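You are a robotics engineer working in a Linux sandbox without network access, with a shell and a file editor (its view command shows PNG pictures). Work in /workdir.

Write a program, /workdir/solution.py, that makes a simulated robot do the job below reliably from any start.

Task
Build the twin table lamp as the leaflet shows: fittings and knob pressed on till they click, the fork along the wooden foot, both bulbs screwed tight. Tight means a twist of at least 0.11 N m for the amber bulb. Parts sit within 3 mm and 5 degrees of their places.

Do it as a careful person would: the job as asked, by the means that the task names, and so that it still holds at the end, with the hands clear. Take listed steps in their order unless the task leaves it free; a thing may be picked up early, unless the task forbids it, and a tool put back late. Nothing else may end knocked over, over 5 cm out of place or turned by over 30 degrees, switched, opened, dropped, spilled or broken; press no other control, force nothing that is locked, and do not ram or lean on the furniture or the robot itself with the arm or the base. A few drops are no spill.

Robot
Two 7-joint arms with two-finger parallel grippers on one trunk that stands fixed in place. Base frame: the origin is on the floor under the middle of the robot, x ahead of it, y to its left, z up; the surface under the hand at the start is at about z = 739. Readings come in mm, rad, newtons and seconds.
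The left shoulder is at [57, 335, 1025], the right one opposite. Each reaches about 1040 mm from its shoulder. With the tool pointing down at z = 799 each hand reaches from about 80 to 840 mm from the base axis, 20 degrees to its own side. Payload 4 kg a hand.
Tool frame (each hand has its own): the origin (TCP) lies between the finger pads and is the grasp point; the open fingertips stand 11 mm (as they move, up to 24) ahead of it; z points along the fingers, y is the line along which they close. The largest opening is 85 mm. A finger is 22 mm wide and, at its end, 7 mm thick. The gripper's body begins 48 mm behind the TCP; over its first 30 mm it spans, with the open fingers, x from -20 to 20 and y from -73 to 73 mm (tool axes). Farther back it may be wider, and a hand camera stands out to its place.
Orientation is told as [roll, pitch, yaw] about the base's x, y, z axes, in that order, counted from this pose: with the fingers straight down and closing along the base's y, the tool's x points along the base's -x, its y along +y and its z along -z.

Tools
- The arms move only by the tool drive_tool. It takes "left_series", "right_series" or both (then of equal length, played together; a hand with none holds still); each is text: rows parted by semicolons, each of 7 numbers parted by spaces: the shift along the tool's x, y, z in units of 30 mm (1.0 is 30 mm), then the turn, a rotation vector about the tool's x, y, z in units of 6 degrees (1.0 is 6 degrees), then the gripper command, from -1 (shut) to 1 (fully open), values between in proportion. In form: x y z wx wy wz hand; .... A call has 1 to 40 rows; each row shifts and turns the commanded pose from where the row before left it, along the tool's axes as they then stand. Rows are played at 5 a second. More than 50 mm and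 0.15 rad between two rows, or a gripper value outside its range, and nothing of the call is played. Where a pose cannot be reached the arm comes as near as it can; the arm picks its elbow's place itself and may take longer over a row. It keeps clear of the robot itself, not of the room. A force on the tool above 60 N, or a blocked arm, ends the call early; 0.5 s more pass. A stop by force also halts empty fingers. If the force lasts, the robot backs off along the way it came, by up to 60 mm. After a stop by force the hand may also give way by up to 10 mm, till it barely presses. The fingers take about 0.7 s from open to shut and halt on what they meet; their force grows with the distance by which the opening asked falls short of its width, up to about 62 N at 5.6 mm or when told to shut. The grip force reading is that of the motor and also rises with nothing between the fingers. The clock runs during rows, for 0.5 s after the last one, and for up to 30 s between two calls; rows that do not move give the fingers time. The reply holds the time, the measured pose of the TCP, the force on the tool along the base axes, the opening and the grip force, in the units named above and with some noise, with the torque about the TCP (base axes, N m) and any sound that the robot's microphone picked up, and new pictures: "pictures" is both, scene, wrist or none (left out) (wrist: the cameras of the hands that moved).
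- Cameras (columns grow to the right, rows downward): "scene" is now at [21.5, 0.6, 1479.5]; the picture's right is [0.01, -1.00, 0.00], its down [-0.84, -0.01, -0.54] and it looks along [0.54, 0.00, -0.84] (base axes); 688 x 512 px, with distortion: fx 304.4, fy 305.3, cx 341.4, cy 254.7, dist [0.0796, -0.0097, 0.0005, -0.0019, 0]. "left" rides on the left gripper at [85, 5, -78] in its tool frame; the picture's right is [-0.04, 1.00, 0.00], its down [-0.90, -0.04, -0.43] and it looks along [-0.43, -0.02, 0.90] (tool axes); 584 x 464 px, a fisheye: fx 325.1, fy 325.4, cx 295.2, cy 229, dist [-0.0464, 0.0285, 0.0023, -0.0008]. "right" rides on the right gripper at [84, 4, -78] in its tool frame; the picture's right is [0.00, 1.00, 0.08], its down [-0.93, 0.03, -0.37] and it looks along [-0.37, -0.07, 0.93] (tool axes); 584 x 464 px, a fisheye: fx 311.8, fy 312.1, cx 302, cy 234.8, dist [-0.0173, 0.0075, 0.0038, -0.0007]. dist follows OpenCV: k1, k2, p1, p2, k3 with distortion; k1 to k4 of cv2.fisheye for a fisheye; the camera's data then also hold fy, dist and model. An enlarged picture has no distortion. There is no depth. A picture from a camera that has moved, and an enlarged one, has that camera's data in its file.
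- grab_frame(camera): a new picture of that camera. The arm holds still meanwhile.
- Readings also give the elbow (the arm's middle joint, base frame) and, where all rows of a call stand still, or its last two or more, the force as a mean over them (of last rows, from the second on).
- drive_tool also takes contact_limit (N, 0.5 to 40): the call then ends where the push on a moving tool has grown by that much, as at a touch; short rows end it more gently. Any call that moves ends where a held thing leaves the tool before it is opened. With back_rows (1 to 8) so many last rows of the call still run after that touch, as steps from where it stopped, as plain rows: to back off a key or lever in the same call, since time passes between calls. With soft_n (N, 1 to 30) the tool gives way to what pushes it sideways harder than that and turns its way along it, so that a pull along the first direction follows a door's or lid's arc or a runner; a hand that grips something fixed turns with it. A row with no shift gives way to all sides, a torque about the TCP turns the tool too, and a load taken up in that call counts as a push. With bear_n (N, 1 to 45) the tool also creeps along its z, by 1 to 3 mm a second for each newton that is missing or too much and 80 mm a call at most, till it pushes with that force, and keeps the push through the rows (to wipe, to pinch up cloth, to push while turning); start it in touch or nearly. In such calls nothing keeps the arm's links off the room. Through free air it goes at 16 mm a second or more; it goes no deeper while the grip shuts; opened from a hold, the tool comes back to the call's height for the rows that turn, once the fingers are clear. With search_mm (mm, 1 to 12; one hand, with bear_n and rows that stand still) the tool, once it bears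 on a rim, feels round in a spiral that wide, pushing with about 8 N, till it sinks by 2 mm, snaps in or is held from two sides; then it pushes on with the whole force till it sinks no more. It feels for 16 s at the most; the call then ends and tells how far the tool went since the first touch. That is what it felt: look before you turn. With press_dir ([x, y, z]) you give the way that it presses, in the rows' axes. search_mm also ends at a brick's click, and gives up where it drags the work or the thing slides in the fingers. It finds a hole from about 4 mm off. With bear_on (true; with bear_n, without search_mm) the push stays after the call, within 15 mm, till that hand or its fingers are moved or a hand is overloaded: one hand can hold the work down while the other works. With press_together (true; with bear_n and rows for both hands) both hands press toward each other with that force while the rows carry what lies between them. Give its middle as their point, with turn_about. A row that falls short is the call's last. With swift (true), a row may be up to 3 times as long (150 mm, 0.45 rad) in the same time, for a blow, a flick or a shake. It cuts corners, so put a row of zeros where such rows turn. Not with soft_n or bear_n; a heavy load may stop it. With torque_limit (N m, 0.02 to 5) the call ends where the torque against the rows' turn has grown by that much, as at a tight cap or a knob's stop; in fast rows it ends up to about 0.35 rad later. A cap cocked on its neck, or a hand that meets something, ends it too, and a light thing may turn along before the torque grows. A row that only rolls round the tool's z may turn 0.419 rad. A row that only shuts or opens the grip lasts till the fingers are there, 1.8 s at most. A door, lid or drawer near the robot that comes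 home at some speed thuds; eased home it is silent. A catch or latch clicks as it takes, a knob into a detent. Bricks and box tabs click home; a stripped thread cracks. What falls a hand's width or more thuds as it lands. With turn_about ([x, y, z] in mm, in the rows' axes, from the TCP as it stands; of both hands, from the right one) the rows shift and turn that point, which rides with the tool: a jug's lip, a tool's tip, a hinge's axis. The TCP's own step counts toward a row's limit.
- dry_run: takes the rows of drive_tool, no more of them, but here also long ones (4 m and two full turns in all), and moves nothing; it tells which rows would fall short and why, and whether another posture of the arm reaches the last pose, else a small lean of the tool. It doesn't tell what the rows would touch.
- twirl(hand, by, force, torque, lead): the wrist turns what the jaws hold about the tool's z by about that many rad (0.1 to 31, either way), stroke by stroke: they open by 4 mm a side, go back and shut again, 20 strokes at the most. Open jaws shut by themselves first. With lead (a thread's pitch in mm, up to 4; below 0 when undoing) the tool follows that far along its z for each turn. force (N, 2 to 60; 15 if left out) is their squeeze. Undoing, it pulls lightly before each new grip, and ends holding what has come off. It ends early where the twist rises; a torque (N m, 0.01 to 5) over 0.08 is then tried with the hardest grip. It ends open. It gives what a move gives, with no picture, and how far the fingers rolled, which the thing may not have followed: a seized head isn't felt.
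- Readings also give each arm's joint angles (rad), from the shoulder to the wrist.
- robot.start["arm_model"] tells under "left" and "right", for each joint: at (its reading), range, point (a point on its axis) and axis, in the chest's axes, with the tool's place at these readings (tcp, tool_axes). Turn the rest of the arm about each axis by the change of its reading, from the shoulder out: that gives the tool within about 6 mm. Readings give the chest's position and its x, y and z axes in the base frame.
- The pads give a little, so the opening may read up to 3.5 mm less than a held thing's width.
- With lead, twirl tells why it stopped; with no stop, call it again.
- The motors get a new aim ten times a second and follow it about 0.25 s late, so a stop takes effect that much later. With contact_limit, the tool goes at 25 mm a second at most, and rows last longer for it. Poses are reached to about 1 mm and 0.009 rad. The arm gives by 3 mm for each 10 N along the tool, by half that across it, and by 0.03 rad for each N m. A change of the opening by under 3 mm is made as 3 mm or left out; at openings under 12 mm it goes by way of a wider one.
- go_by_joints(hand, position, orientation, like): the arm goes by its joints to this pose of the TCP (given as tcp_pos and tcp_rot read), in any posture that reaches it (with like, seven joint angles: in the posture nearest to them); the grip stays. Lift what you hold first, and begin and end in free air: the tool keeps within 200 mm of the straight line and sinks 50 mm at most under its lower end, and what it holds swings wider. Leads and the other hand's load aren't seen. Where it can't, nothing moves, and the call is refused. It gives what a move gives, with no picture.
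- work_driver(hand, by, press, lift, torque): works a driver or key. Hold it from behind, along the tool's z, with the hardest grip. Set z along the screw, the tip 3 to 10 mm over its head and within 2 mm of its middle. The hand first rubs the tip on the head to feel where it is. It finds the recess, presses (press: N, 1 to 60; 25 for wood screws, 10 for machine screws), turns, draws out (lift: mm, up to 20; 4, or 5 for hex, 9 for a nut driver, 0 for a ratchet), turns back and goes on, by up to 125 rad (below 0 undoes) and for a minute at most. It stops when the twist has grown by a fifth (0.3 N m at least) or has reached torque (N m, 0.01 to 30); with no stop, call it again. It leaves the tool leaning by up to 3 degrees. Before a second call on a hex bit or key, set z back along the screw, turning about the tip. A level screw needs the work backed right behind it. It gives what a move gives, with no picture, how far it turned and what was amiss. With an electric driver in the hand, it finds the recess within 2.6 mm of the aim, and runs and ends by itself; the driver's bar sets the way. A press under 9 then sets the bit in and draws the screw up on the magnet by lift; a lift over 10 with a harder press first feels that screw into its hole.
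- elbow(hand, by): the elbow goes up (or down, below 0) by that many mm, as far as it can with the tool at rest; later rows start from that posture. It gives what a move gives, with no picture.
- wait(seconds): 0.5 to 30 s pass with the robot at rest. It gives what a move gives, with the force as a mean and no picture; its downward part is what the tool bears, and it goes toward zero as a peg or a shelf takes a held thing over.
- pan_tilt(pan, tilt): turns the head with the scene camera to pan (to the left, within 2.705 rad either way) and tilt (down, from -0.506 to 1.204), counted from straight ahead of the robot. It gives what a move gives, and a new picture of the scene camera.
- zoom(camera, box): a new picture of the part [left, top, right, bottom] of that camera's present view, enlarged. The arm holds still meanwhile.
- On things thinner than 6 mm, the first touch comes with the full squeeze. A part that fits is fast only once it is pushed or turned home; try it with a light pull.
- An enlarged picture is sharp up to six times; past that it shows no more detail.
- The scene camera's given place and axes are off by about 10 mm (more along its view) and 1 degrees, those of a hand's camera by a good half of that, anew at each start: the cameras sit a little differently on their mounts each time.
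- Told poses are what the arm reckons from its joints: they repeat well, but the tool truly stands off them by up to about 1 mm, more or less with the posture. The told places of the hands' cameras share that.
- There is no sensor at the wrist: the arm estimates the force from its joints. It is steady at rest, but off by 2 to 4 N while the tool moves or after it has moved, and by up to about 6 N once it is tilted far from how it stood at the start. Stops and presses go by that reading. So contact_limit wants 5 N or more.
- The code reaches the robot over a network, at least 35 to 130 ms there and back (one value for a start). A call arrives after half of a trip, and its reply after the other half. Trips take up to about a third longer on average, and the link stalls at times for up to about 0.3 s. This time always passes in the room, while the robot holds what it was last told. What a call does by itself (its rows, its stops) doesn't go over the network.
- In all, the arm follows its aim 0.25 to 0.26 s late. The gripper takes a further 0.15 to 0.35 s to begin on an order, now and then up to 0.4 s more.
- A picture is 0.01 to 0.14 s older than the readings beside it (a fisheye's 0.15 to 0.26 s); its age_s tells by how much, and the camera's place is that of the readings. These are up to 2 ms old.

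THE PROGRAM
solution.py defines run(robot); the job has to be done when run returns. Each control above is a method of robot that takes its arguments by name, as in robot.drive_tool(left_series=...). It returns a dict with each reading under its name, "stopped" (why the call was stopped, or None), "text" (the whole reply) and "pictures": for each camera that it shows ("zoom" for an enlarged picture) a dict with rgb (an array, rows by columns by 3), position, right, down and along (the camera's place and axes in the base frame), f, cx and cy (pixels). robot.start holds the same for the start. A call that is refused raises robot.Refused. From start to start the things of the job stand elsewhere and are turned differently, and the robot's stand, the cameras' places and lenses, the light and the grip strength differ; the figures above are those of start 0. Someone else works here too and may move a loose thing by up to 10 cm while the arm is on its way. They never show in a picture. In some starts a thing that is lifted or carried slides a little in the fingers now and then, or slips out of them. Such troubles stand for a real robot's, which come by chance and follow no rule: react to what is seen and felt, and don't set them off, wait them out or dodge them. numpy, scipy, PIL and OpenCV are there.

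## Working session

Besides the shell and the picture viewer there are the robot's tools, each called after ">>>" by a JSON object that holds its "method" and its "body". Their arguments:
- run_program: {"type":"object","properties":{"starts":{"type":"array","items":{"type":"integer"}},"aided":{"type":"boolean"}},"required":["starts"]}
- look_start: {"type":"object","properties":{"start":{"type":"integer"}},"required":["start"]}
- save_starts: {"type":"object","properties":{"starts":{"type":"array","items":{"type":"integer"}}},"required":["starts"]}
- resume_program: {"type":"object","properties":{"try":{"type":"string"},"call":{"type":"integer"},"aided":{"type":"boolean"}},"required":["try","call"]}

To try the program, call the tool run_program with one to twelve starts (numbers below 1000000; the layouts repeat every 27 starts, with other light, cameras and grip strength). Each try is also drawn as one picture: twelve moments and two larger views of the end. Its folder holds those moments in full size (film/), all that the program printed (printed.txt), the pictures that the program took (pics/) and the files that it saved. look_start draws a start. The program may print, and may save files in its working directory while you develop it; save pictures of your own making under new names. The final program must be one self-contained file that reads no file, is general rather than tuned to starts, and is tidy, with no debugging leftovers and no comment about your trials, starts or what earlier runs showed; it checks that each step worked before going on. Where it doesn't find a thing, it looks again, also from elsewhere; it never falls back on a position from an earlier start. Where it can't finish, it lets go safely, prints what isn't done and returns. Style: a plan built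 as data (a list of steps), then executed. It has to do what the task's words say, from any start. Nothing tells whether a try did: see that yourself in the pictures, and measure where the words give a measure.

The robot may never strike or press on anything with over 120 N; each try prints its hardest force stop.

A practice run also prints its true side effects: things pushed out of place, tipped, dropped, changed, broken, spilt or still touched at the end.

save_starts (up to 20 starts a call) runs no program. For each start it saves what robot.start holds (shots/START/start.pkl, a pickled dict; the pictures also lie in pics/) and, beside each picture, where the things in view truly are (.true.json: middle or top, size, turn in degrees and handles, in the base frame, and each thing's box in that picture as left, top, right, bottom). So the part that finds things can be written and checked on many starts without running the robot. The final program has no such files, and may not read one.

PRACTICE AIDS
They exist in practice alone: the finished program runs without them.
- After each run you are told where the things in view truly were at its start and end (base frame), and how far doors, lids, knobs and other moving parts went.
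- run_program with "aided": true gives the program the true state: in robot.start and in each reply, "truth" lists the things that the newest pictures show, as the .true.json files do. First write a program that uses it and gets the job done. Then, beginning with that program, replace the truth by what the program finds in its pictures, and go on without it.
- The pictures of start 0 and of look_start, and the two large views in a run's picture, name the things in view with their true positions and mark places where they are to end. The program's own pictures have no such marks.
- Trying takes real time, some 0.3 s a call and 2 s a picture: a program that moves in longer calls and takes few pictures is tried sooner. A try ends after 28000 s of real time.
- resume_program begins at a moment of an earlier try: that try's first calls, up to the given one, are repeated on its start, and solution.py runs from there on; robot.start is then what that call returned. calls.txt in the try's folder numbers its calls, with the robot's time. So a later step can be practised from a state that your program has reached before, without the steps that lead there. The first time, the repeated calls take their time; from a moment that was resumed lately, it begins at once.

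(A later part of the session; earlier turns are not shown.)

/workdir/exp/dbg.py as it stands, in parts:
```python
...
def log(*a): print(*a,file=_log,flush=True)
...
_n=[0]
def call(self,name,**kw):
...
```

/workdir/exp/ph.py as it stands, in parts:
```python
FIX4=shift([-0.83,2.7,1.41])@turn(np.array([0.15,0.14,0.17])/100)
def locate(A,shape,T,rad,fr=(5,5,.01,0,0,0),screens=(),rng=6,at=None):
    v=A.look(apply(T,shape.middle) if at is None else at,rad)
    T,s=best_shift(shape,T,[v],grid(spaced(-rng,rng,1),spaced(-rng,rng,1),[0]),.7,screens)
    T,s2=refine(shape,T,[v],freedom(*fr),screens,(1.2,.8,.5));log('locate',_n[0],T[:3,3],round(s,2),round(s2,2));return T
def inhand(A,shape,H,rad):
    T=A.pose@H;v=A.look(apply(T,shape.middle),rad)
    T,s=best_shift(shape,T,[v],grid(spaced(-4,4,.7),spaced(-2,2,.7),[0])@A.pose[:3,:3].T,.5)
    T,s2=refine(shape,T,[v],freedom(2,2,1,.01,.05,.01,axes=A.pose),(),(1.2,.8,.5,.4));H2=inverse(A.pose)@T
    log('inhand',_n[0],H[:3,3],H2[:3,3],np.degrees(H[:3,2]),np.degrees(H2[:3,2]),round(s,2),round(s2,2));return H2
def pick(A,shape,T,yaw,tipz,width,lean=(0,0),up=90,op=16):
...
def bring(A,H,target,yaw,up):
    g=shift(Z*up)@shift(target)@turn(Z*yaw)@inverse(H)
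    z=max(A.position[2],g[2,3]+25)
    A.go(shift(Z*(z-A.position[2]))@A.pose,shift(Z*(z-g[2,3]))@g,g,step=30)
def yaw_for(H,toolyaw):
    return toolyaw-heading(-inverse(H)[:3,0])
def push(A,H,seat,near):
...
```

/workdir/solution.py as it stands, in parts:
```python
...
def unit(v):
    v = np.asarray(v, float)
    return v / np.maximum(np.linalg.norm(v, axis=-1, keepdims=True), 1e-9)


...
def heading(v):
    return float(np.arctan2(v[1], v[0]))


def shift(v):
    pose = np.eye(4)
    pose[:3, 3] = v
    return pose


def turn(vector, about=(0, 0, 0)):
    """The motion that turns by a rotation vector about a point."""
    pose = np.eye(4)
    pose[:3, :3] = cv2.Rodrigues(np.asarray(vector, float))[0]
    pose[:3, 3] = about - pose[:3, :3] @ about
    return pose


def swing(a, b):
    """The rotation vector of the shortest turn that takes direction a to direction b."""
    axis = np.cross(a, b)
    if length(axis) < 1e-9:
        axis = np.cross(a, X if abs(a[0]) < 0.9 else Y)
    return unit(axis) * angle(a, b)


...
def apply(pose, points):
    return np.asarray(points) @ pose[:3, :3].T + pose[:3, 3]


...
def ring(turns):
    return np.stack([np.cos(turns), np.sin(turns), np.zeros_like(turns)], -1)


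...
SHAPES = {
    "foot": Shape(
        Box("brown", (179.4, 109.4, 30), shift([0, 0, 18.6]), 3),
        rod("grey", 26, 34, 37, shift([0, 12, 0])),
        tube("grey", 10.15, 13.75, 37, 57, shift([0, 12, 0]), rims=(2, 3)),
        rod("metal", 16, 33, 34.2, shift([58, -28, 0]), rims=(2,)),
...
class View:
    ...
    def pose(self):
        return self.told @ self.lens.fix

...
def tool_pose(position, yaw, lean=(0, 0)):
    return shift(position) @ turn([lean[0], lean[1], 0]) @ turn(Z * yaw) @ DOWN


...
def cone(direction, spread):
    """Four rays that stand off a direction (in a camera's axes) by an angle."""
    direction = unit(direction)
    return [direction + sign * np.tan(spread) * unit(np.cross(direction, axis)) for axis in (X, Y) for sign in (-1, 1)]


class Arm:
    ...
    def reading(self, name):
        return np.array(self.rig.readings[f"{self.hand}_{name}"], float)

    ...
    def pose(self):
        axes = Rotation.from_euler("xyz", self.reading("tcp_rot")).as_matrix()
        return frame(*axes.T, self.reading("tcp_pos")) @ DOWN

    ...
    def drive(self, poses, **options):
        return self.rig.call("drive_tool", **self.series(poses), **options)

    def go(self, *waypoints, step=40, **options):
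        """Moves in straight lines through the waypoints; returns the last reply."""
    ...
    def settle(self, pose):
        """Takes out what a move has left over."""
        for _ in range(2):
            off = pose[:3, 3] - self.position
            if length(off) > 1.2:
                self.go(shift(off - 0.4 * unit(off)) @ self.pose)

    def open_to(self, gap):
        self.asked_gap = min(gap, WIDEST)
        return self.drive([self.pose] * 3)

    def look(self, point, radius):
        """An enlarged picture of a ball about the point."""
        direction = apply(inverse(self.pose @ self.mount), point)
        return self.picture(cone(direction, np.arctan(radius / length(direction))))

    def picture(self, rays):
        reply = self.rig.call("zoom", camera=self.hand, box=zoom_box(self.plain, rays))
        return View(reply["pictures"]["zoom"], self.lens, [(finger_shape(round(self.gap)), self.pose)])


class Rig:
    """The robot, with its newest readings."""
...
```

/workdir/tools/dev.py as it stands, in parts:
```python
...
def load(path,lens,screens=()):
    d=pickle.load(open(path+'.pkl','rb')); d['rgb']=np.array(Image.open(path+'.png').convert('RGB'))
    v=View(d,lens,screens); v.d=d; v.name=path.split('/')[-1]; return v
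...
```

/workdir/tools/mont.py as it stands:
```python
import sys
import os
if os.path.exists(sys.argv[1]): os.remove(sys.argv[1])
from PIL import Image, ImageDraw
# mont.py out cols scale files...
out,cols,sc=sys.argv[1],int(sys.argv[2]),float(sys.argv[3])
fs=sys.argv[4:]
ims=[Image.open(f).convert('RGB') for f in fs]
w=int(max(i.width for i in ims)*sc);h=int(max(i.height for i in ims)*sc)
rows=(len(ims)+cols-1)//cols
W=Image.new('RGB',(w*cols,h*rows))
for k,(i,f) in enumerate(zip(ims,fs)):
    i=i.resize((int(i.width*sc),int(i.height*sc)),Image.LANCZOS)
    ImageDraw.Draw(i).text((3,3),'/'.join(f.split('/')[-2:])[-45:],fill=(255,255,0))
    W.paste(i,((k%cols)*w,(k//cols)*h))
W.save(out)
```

```bash
cd /workdir; d=$(ls -d runs/*|tail -1); grep -v -E '^  #[0-9]+  r  t [^a-z]*F[^a-z]*gap [0-9. ]*$' $d/log.txt | cut -c1-300
```

```text
  #50 wait r {'seconds': 0.5} t 78.4 [489.1, -87.4, 903.1] F [1.0, 0.0, -0.4] gap 44.7 0.1  
locate 52 [739.8 -33.2 761.7] 0.66 0.83
  #54  r {'contact_limit': 8} t 85.4 [735.4, -32.3, 835.6] F [0.7, 1.2, 0.6] gap 36.0 0.0  
inhand 57 [18.4 -0.9 73.9] [17.1 -0.  74.2] [-17.    0.2 -54.7] [-16.5   0.2 -54.9] 0.63 0.8
inhand 59 [17.1 -0.  74.2] [17.5 -0.1 74.3] [-16.5   0.2 -54.9] [-17.1   0.4 -54.7] 0.54 0.68
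locate 60 [489.  -85.9 778.7] 0.7 0.85
   part-seat [ 0.   0.1 24.8]
  #62  r {'contact_limit': 6} t 100.8 [488.9, -81.8, 914.8] F [-0.5, 0.2, -0.1] gap 20.0 60.6 stopped in row 16 (right hand): TOUCH ['heard: snap']
   part-seat [-0.3 -0.3 -0.1]
  #63  r {'bear_n': 10} t 102.5 [489.0, -81.5, 914.8] F [-2.6, -2.3, 9.7] gap 20.0 60.6  
   part-seat [-0.2 -0.2 -0.1]
  #64  r {'bear_n': 20} t 104.3 [489.2, -81.3, 914.8] F [-5.5, -4.4, 19.5] gap 20.0 60.9  
   part-seat [-0.2 -0.3 -0.1]
  #65  r {'bear_n': 30} t 106.1 [489.1, -81.3, 914.7] F [-5.6, -4.3, 29.6] gap 20.0 60.5  
   part-seat [ 0.1 -0.5 -0.2]
  #66  r {'bear_n': 42} t 107.8 [489.1, -81.2, 914.8] F [-8.4, -6.8, 42.0] gap 20.0 61.2  
   part-seat [ 0.4 -0.4 -0.1]
  #67  r {'bear_n': 1} t 109.6 [489.0, -81.7, 914.9] F [-2.8, -2.0, 0.2] gap 20.0 60.4  
   part-seat [ 0.2 -0.6  0. ]
locate 70 [489.  -86.9 838.4] 0.51 0.65
[-0.8 -0.1  1.2]
locate 72 [ 645.6 -143.8  741.7] 0.71 0.61
  #74  r {'contact_limit': 8} t 123.8 [646.4, -143.7, 769.6] F [0.0, 0.4, -0.2] gap 43.2 0.0  
inhand 77 [ 0.9 -0.1 28.1] [ 1.3  0.2 28.2] [ -0.3  -0.1 -57.3] [ -0.6  -0.1 -57.3] 0.6 0.74
inhand 79 [ 1.3  0.2 28.2] [ 0.7 -0.4 28.3] [ -0.6  -0.1 -57.3] [ -0.6  -0.1 -57.3] 0.6 0.75
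locate 80 [488.8 -86.5 838.4] 0.68 0.9
   part-seat [-0.6  0.  17.1]
  #82  r {'contact_limit': 6} t 136.7 [489.4, -86.5, 918.2] F [1.1, 0.6, 1.6] gap 26.4 60.8 stopped in row 11 (right hand): TOUCH 
   part-seat [0.2 0.1 2.5]
  #83  r {'bear_n': 10} t 138.5 [489.6, -86.4, 917.9] F [-0.2, -1.1, 10.3] gap 26.4 61.2  
   part-seat [0.4 0.2 2.2]
  #84  r {'bear_n': 20} t 140.2 [489.2, -86.3, 917.0] F [-2.0, -3.4, 21.1] gap 26.4 60.8  ['heard: snap']
   part-seat [0.  0.3 1.3]
  #85  r {'bear_n': 1} t 142.0 [489.0, -86.6, 917.0] F [1.4, 0.3, 0.4] gap 26.4 60.2  
   part-seat [-0.3  0.1  1.3]
locate 89 [ 426.6 -324.7  741.7] 0.84 0.85
  #91  r {'contact_limit': 8} t 153.0 [426.5, -325.0, 793.5] F [0.8, 0.6, 1.4] gap 44.1 0.2  
inhand 94 [ 0.1  0.6 51.8] [-0.4  0.2 51.7] [ -0.2  -0.3 -57.3] [  0.1  -0.3 -57.3] 0.75 0.85
inhand 96 [-0.4  0.2 51.7] [-0.1  0.2 51.6] [  0.1  -0.3 -57.3] [  0.2  -0.3 -57.3] 0.79 0.86
locate 97 [489.4 -86.6 838.4] 0.45 0.59
   part-seat [-0.3 -0.7 17.7]
  #99  r {'contact_limit': 6} t 166.3 [426.9, -90.0, 953.8] F [1.9, 0.7, -0.3] gap 27.5 60.4 stopped in row 10 (right hand): TOUCH 
   part-seat [-0.5 -0.   8.8]
  #100  r {'bear_n': 10} t 168.1 [426.5, -90.0, 950.6] F [-1.4, 1.2, 8.9] gap 27.5 60.7  
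   part-seat [-1.   0.1  5.6]
  #101  r {'bear_n': 20} t 169.8 [426.2, -89.7, 949.1] F [-3.9, -0.8, 19.3] gap 27.5 60.2  
   part-seat [-1.3  0.3  4.1]
  #102  r {'bear_n': 30} t 171.6 [425.7, -89.4, 944.5] F [-6.1, -1.7, 25.5] gap 27.5 60.6  ['heard: snap']
   part-seat [-1.7  0.6 -0.5]
  #103  r {'bear_n': 1} t 173.3 [426.8, -90.0, 944.4] F [-0.1, 1.9, 0.4] gap 27.5 61.2  
   part-seat [-0.9  0.1 -0.6]
locate 106 [427.  -89.9 892.5] 0.83 0.86
[ 0.1  0.6 57.3]
locate 108 [643.2  27.2 747.8] 0.7 0.74
  #110  r {'contact_limit': 8} t 184.3 [662.7, -12.9, 770.8] F [0.1, 0.3, 1.6] gap 60.3 0.1  
inhand 113 [27.3  0.4 42.3] [27.  0. 42.] [-38.2  -0.1 -42.7] [-38.7  -0.1 -42.2] 0.63 0.73
  #114  r  t 190.8 [661.1, -13.3, 1002.5] F [1.1, 0.9, 0.7] gap 35.1 59.4  ['right hand out of reach, approached as far as the arm can: row 6 (row 6: joint 4 at its end (1 is at the shoulder); short by 8.0 mm and 0.0 rad)']
inhand 115 [27.  0. 42.] [27.2  0.1 41.8] [-38.7  -0.1 -42.2] [-39.1  -0.1 -41.9] 0.62 0.69
locate 116 [426.1 -90.3 892.6] 0.62 0.72
  #118  r {'contact_limit': 5} t 195.3 [445.9, -128.4, 967.6] F [0.4, 0.7, 0.6] gap 35.1 59.0 stopped in row 4 (right hand): TOUCH 
tip-mouth [-0.1  1.4  4.8]
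  #120  r  t 197.1 [445.9, -128.5, 967.7] F [0.4, 1.5, 0.5] gap 60.9 0.1  ['heard: thud']
locate 123 [424.8 -85.7 946.1] 0.01 0.36
[ 24.7 -49.4  15.2] [-1.4  4.1  5.5]
```

```bash
cd /workdir; d=$(ls -d runs/*|tail -1); tail -12 $d/log.txt | cut -c1-150; cd $d; python3 ../../tools/mont.py /tmp/m.png 4 0.7 v097.png v113.png v119.png v121.png
```

```text
  #112  r  t 188.8 [662.3, -12.0, 861.0] F [0.7, -0.3, 0.0] gap 35.1 58.7  
inhand 113 [27.3  0.4 42.3] [27.  0. 42.] [-38.2  -0.1 -42.7] [-38.7  -0.1 -42.2] 0.63 0.73
  #114  r  t 190.8 [661.1, -13.3, 1002.5] F [1.1, 0.9, 0.7] gap 35.1 59.4  ['right hand out of reach, approached as far as the arm can: row 6 (row 6: 
inhand 115 [27.  0. 42.] [27.2  0.1 41.8] [-38.7  -0.1 -42.2] [-39.1  -0.1 -41.9] 0.62 0.69
locate 116 [426.1 -90.3 892.6] 0.62 0.72
  #117  r  t 193.9 [445.5, -128.6, 967.8] F [0.2, 0.8, 2.6] gap 35.1 58.9  
  #118  r {'contact_limit': 5} t 195.3 [445.9, -128.4, 967.6] F [0.4, 0.7, 0.6] gap 35.1 59.0 stopped in row 4 (right hand): TOUCH 
tip-mouth [-0.1  1.4  4.8]
  #120  r  t 197.1 [445.9, -128.5, 967.7] F [0.4, 1.5, 0.5] gap 60.9 0.1  ['heard: thud']
  #122  r  t 198.8 [457.3, -151.6, 1010.7] F [0.9, 0.4, 0.5] gap 60.9 0.1  
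locate 123 [424.8 -85.7 946.1] 0.01 0.36
[ 24.7 -49.4  15.2] [-1.4  4.1  5.5]
```

View /tmp/m.png

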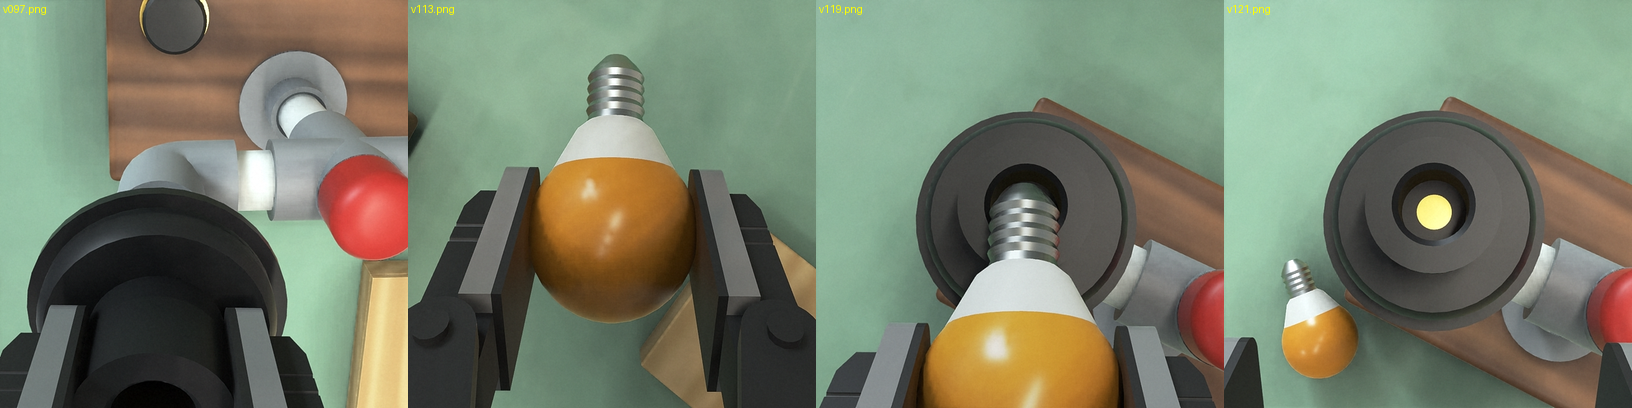

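```bash
cd /workdir; cat > exp/e6.py <<'E'
def run(robot):
    _n[0]=113
    robot.start=pickle.load(open('/workdir/shots/4/start.pkl','rb'))
    rig=Rig(robot);L,A=rig.arms;A.lens.fix=FIX4;S=SHAPES;rig.call('wait',seconds=.5);A.asked_gap=28;B=S['bulb']
    ho=shift([427,-89.9,892.5]);H=shift([27,0,42])@turn(swing(Z,unit([-38.7,0,-42.2])))
    A.go(shift([-100,-50,100])@A.pose)
    bring(A,H,apply(ho,[0,0,48]),yaw_for(H,-.5),25)
    H=inhand(A,B,H,40);ho=locate(A,S['holder'],ho,40,(2,2,.1,0,0,0),[(B,A.pose@H)])
    seat=apply(ho,[0,0,48])
    g=shift(seat+Z*5-(A.pose@H)[:3,3])@A.pose;A.go(g);A.settle(g)
    A.go(shift(-Z*22)@A.pose,step=1.5,contact_limit=5);log('tip-mouth',(A.pose@H)[:3,3]-seat)
    A.drive([A.pose]*6,bear_n=3,press_dir=[float(x) for x in -A.pose[2,:3]]);log('tip-mouth',(A.pose@H)[:3,3]-seat)
    A.look(seat,40);T=A.pose@H
    A.open_to(60);A.look(seat,40);A.go(A.pose@shift([0,0,-50]))
    def bulb(T):
        T=locate(A,B,T,45,(1,1,3,.1,.1,0),[(S['holder'],ho)],rng=3);log(np.degrees(T[:3,2]),T[:3,3]-seat);return T
    T=bulb(T)
    g=tool_pose(seat+Z*(T[2,3]-seat[2]+40+10),-1.5);A.go(shift(Z*50)@g);T=bulb(T);A.asked_gap=46;A.go(g);A.settle(g)
    for i in range(8):
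        r=rig.call('twirl',hand='right',by=4,force=20,torque=.14,lead=2.8);log(r['right_wrist_torque'],r['right_tcp_rot'],[k for k in r if k[:4] not in('left','righ')])
        A.look(seat,50)
        if 'twist' in r['text'] and i>1: break
    A.asked_gap=60;A.open_to(60);A.go(shift(Z*40)@A.pose);A.go(tool_pose(seat+[0,-20,90],-1.57,(-.4,0)));bulb(shift(-Z*4)@T)
E
cat src/*.py exp/dbg.py exp/ph.py exp/e6.py > solution.py
cat > tools/lg.sh <<'E'
d=${1:-$(ls -d /workdir/runs/*|tail -1)}; grep -v -E '^  #[0-9]+  [rl]  t [^a-z]*F[^a-z]*gap [0-9. ]*$' $d/log.txt | cut -c1-${2:-300}
E
```

```text
(no output)
```

>>> {"method": "resume_program", "body": {"try": "010_start4", "call": 113}}

```text
start 4: the program ran to its end; ended at 307 s after 29 calls; force stops 0; side effects: none; picture: runs/011_start4/film.png
truly, at the start (base frame, mm): wooden lamp foot middle [489.0, -75.0, 771.0], turned -179.0 degrees; drilled pipe shade middle [488.0, 148.0, 777.0], turned 102.0 degrees; drilled pipe shade middle [724.0, 201.0, 777.0], turned 35.0 degrees; black dimmer knob middle [699.0, -366.0, 751.0], turned 22.0 degrees; white stem pipe middle [569.0, 69.0, 782.0], turned -71.0 degrees; grey pipe fork middle [740.0, -33.0, 796.0], turned -101.0 degrees; red end cap middle [646.0, -144.0, 752.0], turned -77.0 degrees; black lamp holder middle [426.0, -325.0, 766.0], turned -156.0 degrees; amber bulb middle [655.0, 2.0, 757.0], turned 148.0 degrees; black lamp holder middle [607.0, -344.0, 767.0], turned -119.0 degrees; amber bulb middle [747.0, -161.0, 757.0], turned 62.0 degrees; blue gland nut middle [529.0, 265.0, 767.0], turned -106.0 degrees; opal bulb middle [632.0, 237.0, 775.0], turned -106.0 degrees; white cable gland middle [579.0, 252.0, 763.0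], turned -106.0 degrees; drilled parts block middle [579.0, 252.0, 754.0], turned -106.0 degrees; four-hole block middle [621.0, -248.0, 752.0], turned -87.0 degrees
truly, at the end (base frame, mm): wooden lamp foot middle [489.0, -75.0, 771.0], turned -179.0 degrees; drilled pipe shade middle [488.0, 148.0, 777.0], turned 102.0 degrees; drilled pipe shade middle [724.0, 201.0, 777.0], turned 35.0 degrees; black dimmer knob middle [430.0, -48.0, 786.0], turned 22.0 degrees; white stem pipe middle [489.0, -87.0, 819.0], turned -71.0 degrees; grey pipe fork middle [489.0, -87.0, 873.0], turned -179.0 degrees; red end cap middle [489.0, -87.0, 900.0], turned -77.0 degrees; black lamp holder middle [427.0, -88.0, 917.0], turned 132.0 degrees; amber bulb middle [427.0, -88.0, 954.0], turned 90.0 degrees; black lamp holder middle [607.0, -344.0, 767.0], turned -119.0 degrees; amber bulb middle [745.0, -160.0, 757.0], turned 89.0 degrees; four-hole block middle [621.0, -248.0, 752.0], turned -87.0 degrees; peg block middle [740.0, -33.0, 762.0], turned -101.0 degrees; cream lamp holder middle [483.0, 329.0, 762.0], turned -84.0 degrees
```

```bash
cd /workdir; sh tools/lg.sh "" 400
```

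```text
  #114 wait r {'seconds': 0.5} t 189.5 [662.4, -12.3, 859.1] F [2.0, 0.0, -0.3] gap 35.1 58.8  
inhand 117 [27.  0. 42.] [28.3  0.1 41.7] [-38.7   0.  -42.2] [-39.5  -0.  -41.5] 0.72 0.78
locate 118 [427.5 -88.5 892.5] 0.7 0.8
  #120  r {'contact_limit': 5} t 202.3 [420.3, -84.5, 981.8] F [-0.2, 0.1, -0.4] gap 35.1 58.9 stopped in row 13 (right hand): TOUCH 
tip-mouth [-0.8  0.9 -8.6]
  #121  r {'bear_n': 3} t 204.1 [420.5, -84.7, 981.8] F [-2.1, 0.6, 3.5] gap 35.1 59.4  
tip-mouth [-0.7  0.7 -8.6]
locate 126 [425.8 -87.5 930.9] 0.64 0.9
[ 3.4 -1.9 57.2] [-1.7  1.  -9.6]
locate 128 [423.5 -86.6 930.1] 0.51 0.96
[ 4.3 -1.6 57.1] [ -4.1   1.9 -10.4]
  #131 twirl r {'hand': 'right', 'by': 4, 'force': 20, 'torque': 0.14, 'lead': 2.8} t 225.7 [427.6, -87.4, 979.4] F [-0.6, -0.7, 0.0] gap 51.9 0.1  ['fingers rolled: 3.997', 'strokes: 2']
[0.06, -0.15, -0.13] [0.004, 0.004, 0.78] ['stopped', 'text', 'time', 'chest position', 'chest axes', 'head pan, tilt', 'fingers rolled', 'strokes', 'pictures']
  #133 twirl r {'hand': 'right', 'by': 4, 'force': 20, 'torque': 0.14, 'lead': 2.8} t 248.5 [426.3, -87.5, 978.0] F [0.6, 0.4, 0.4] gap 51.9 0.1  ['fingers rolled: 3.997', 'strokes: 2']
[0.07, 0.15, -0.02] [0.004, 0.003, -0.054] ['stopped', 'text', 'time', 'chest position', 'chest axes', 'head pan, tilt', 'fingers rolled', 'strokes', 'pictures']
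  #135 twirl r {'hand': 'right', 'by': 4, 'force': 20, 'torque': 0.14, 'lead': 2.8} t 280.0 [427.0, -88.4, 976.5] F [0.1, -0.3, -0.7] gap 51.9 0.0  ['fingers rolled: 3.997', 'strokes: 3']
[0.15, 0.17, -0.22] [0.002, -0.009, 2.239] ['stopped', 'text', 'time', 'chest position', 'chest axes', 'head pan, tilt', 'fingers rolled', 'strokes', 'pictures']
  #137 twirl r {'hand': 'right', 'by': 4, 'force': 20, 'torque': 0.14, 'lead': 2.8} t 296.7 [426.6, -88.5, 976.4] F [1.7, 0.3, -0.3] gap 51.6 0.1 the twist at the wrist rose to the torque asked for ['fingers rolled: 1.641', 'strokes: 3', 'stopped: the twist at the wrist rose to the torque asked for']
[-0.02, 0.39, -0.06] [0.005, -0.005, 1.473] ['stopped', 'text', 'time', 'chest position', 'chest axes', 'head pan, tilt', 'fingers rolled', 'strokes', 'pictures']
locate 142 [423.1 -87.3 925.3] 0.67 0.98
[ 5.3 -1.2 57. ] [ -4.4   1.2 -15.2]
```

```bash
cd /workdir; cat > exp/e7.py <<'E'
def run(robot):
    _n[0]=138
    robot.start=pickle.load(open('/workdir/shots/4/start.pkl','rb'))
    rig=Rig(robot);L,A=rig.arms;A.lens.fix=FIX4;S=SHAPES;rig.call('wait',seconds=.5);A.asked_gap=52;B=S['bulb']
    ho=shift([427,-88.4,892.5])
    def tr():
        for c in ('scene',):
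            for t in robot.grab_frame(camera=c)['truth']:
                if t['centre'][2]>850 and 'leaf' not in t['name']: log('     ',t['name'],t['centre'],t['yaw'],t['tilt'],{k:v for k,v in t.items() if k not in ('name','centre','yaw','tilt','size','foot_top_z')})
    tr()
    for tq in (.12,.14,.17,.2,.26,.35):
        r=rig.call('twirl',hand='right',by=1,force=20,torque=tq,lead=.1);tr()
    A.open_to(60);A.go(shift(Z*60)@A.pose)
    H=pick(A,S['shade'],shift([488,148,741.7]),-1.5,48,56)
    A.go(shift([0,-80,60])@A.pose)
    bring(A,H,apply(ho,[0,0,90]),yaw_for(H,-1.5),12)
    H=inhand(A,S['shade'],H,55)
    A.go(shift(ho[:3,3]+Z*40-(A.pose@H)[:3,3])@A.pose,contact_limit=6)
    push(A,H,apply(ho,[0,0,16]),14)
    A.open_to(72);A.go(shift(Z*50)@A.pose);tr()
E
cat src/*.py exp/dbg.py exp/ph.py exp/e7.py > solution.py
```

```text
(no output)
```

>>> {"method": "resume_program", "body": {"try": "011_start4", "call": 138, "aided": true}}

```text
start 4: the program ran to its end; ended at 424 s after 38 calls; force stops 0; side effects: none; picture: runs/012_start4/film.png
truly, at the start (base frame, mm): wooden lamp foot middle [489.0, -75.0, 771.0], turned -179.0 degrees; drilled pipe shade middle [488.0, 148.0, 777.0], turned 102.0 degrees; drilled pipe shade middle [724.0, 201.0, 777.0], turned 35.0 degrees; black dimmer knob middle [699.0, -366.0, 751.0], turned 22.0 degrees; white stem pipe middle [569.0, 69.0, 782.0], turned -71.0 degrees; grey pipe fork middle [740.0, -33.0, 796.0], turned -101.0 degrees; red end cap middle [646.0, -144.0, 752.0], turned -77.0 degrees; black lamp holder middle [426.0, -325.0, 766.0], turned -156.0 degrees; amber bulb middle [655.0, 2.0, 757.0], turned 148.0 degrees; black lamp holder middle [607.0, -344.0, 767.0],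 turned -119.0 degrees; amber bulb middle [747.0, -161.0, 757.0], turned 62.0 degrees; blue gland nut middle [529.0, 265.0, 767.0], turned -106.0 degrees; opal bulb middle [632.0, 237.0, 775.0], turned -106.0 degrees; white cable gland middle [579.0, 252.0, 763.0], turned -106.0 degrees; drilled parts block middle [579.0, 252.0, 754.0], turned -106.0 degrees; four-hole block middle [621.0, -248.0, 752.0], turned -87.0 degrees
truly, at the end (base frame, mm): wooden lamp foot middle [489.0, -75.0, 771.0], turned -179.0 degrees; drilled pipe shade middle [427.0, -88.0, 945.0], turned 103.0 degrees; drilled pipe shade middle [724.0, 201.0, 777.0], turned 35.0 degrees; black dimmer knob middle [430.0, -48.0, 786.0], turned 22.0 degrees; white stem pipe middle [489.0, -87.0, 819.0], turned -71.0 degrees; grey pipe fork middle [489.0, -87.0, 873.0], turned -179.0 degrees; red end cap middle [488.0, -87.0, 900.0], turned -77.0 degrees; black lamp holder middle [427.0, -88.0, 917.0], turned 27.0 degrees; amber bulb middle [427.0, -88.0, 954.0], turned -16.0 degrees; black lamp holder middle [607.0, -344.0, 767.0], turned -119.0 degrees; amber bulb middle [745.0, -160.0, 757.0], turned 89.0 degrees; four-hole block middle [621.0, -248.0, 752.0], turned -87.0 degrees; peg block middle [740.0, -33.0, 762.0], turned -101.0 degrees; cream lamp holder middle [483.0, 329.0, 762.0], turned -84.0 degrees
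```

```bash
cd /workdir; sh tools/lg.sh "" 400 | grep -v 'red end' | sed "s/'hand': 'right', 'by': 1, 'force': 20, //; s/, 'stopped: .*//"
```

```text
  #139 wait r {'seconds': 0.5} t 297.9 [426.8, -88.4, 976.3] F [1.7, 0.2, -0.4] gap 51.6 0.1  
      grey pipe fork [489.0, -87.0, 873.0] -179.0 0 {}
      black lamp holder [427.0, -88.0, 917.0] 132.0 0 {}
      amber bulb [427.0, -88.0, 954.0] 90.0 0 {}
  #140 twirl r {'torque': 0.12, 'lead': 0.1} t 310.5 [426.8, -88.5, 977.3] F [0.5, -0.1, 0.2] gap 51.9 0.1 the twist at the wrist rose to the torque asked for ['fingers rolled: 0.035', 'strokes: 2'
      grey pipe fork [489.0, -87.0, 873.0] -179.0 0 {}
      black lamp holder [427.0, -88.0, 917.0] 124.0 0 {}
      amber bulb [427.0, -89.0, 954.0] 82.0 0 {}
  #141 twirl r {'torque': 0.14, 'lead': 0.1} t 323.1 [426.6, -88.4, 977.6] F [0.9, -0.1, 0.5] gap 51.9 0.1 the twist at the wrist rose to the torque asked for ['fingers rolled: 0.035', 'strokes: 2'
      grey pipe fork [489.0, -87.0, 873.0] -179.0 0 {}
      black lamp holder [427.0, -88.0, 917.0] 115.0 1 {}
      amber bulb [426.0, -89.0, 954.0] 74.0 1 {}
  #142 twirl r {'torque': 0.17, 'lead': 0.1} t 336.0 [426.7, -88.5, 977.7] F [0.8, 1.8, -0.3] gap 51.9 0.1 the twist at the wrist rose to the torque asked for ['fingers rolled: 0.035', 'strokes: 2'
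      grey pipe fork [489.0, -87.0, 873.0] -179.0 0 {}
      black lamp holder [427.0, -88.0, 917.0] 106.0 1 {}
      amber bulb [426.0, -89.0, 954.0] 65.0 1 {}
  #143 twirl r {'torque': 0.2, 'lead': 0.1} t 349.0 [426.6, -88.3, 978.2] F [0.7, 0.3, -0.9] gap 51.9 0.0 the twist at the wrist rose to the torque asked for ['fingers rolled: 0.035', 'strokes: 2'
      grey pipe fork [489.0, -87.0, 873.0] -179.0 0 {}
      black lamp holder [426.0, -88.0, 917.0] 94.0 1 {}
      amber bulb [426.0, -89.0, 954.0] 56.0 1 {}
  #144 twirl r {'torque': 0.26, 'lead': 0.1} t 361.9 [426.6, -88.5, 978.7] F [0.3, 0.4, -0.5] gap 51.9 0.0 the twist at the wrist rose to the torque asked for ['fingers rolled: 0.157', 'strokes: 2'
      grey pipe fork [489.0, -87.0, 873.0] -179.0 0 {}
      black lamp holder [426.0, -88.0, 917.0] 79.0 1 {}
      amber bulb [426.0, -89.0, 954.0] 40.0 1 {}
  #145 twirl r {'torque': 0.35, 'lead': 0.1} t 377.1 [426.8, -88.5, 978.8] F [-0.2, 0.0, -0.5] gap 51.9 0.1  ['fingers rolled: 0.995', 'strokes: 2']
      grey pipe fork [489.0, -87.0, 873.0] -179.0 0 {}
      black lamp holder [426.0, -88.0, 917.0] 26.0 1 {}
      amber bulb [426.0, -88.0, 954.0] -16.0 1 {}
locate 150 [488.6 148.7 741.7] 0.81 0.93
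  #152  r {'contact_limit': 8} t 394.4 [488.6, 148.1, 809.1] F [0.3, 1.3, -0.1] gap 72.8 0.1  
inhand 155 [ 0.1  0.  68.1] [ 0.6  0.3 68.4] [  0.   -0.2 -57.3] [ -0.1  -0.2 -57.3] 0.75 0.84
inhand 158 [ 0.6  0.3 68.4] [ 0.5  0.4 68. ] [ -0.1  -0.2 -57.3] [ -0.1  -0.3 -57.3] 0.71 0.81
  #159  r {'contact_limit': 6} t 408.3 [427.0, -89.0, 1000.8] F [-0.2, 1.0, -0.6] gap 55.1 59.4  
   part-seat [ 0.1 -0.  14. ]
  #161  r {'contact_limit': 6} t 411.9 [426.9, -89.0, 978.0] F [0.3, 0.2, 1.2] gap 55.1 59.1 stopped in row 10 (right hand): TOUCH 
   part-seat [0.2 0.1 1.5]
  #162  r {'bear_n': 10} t 413.6 [427.0, -88.7, 977.7] F [-1.3, -0.7, 8.7] gap 55.1 59.0  
   part-seat [0.5 0.4 1.2]
  #163  r {'bear_n': 20} t 415.4 [426.4, -88.6, 977.0] F [-3.3, -1.7, 19.6] gap 55.1 59.5  
   part-seat [-0.3  0.5  0.5]
  #164  r {'bear_n': 30} t 417.1 [426.0, -88.6, 976.7] F [-5.6, -2.9, 28.1] gap 55.1 59.8  
   part-seat [-0.5  0.5  0.2]
  #165  r {'bear_n': 42} t 418.9 [425.7, -88.1, 976.6] F [-11.5, -3.7, 42.9] gap 55.1 59.5  
   part-seat [-0.6  0.9  0.1]
  #166  r {'bear_n': 1} t 420.7 [427.1, -88.8, 977.6] F [-0.3, 0.5, 0.7] gap 55.1 60.1  
   part-seat [ 0.3 -0.   1.1]
      drilled pipe shade [427.0, -88.0, 945.0] 103.0 0 {}
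      grey pipe fork [489.0, -87.0, 873.0] -179.0 0 {}
      black lamp holder [427.0, -88.0, 917.0] 27.0 0 {}
      amber bulb [427.0, -88.0, 954.0] -16.0 0 {}
```

```bash
cd /workdir
cat > exp/e8.py <<'E'
def run(robot):
    rig=Rig(robot);truth={}
    def keep(r):
        for t in r.get('truth',[]): truth[(t['name'],tuple(t['centre']))]=t
    keep(robot.start)
    foot=np.array([t['centre'] for t in truth.values() if 'foot' in t['name']][0])
    def park(A): A.go(tool_pose([300,A.side*480,1060],A.side*np.pi*.9))
    def wide(A): A.picture(cone([0,-.05,1],.72));keep(rig.readings)
    park(rig.arms[1])
    for A in rig.arms:
        for x,y,l in [(410,320,.3),(570,330,.4),(720,320,.45),(720,80,.45),(570,90,.4),(410,80,.3)]:
            A.go(tool_pose([x,A.side*y,1040],A.side*np.pi,(0,-l)),step=48);wide(A)
        az=heading(foot-A.shoulder);out=ring(np.array(az));tan=np.cross(Z,out)
        for tw,lr,lt in [(2.4,0,0),(1.2,.1,.45),(1.2,.1,-.4),(0,.45,0),(-1.2,.1,.4),(-1.2,.1,-.45),(-2.4,.15,0)]:
            T=tool_pose([0,0,0],az+np.pi+tw,-tan*lr+out*lt)
            T=shift(foot-apply(T@A.mount,[0,0,260]))@T
            A.go(T,step=48);wide(A);log(A.reading('joint angles'),A.reading('elbow'))
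        A.go(shift(Z*60)@A.pose);park(A)
    pickle.dump(list(truth.values()),open('truth.pkl','wb'))
E
cat src/*.py exp/dbg.py exp/e8.py > solution.py
```

```text
(no output)
```

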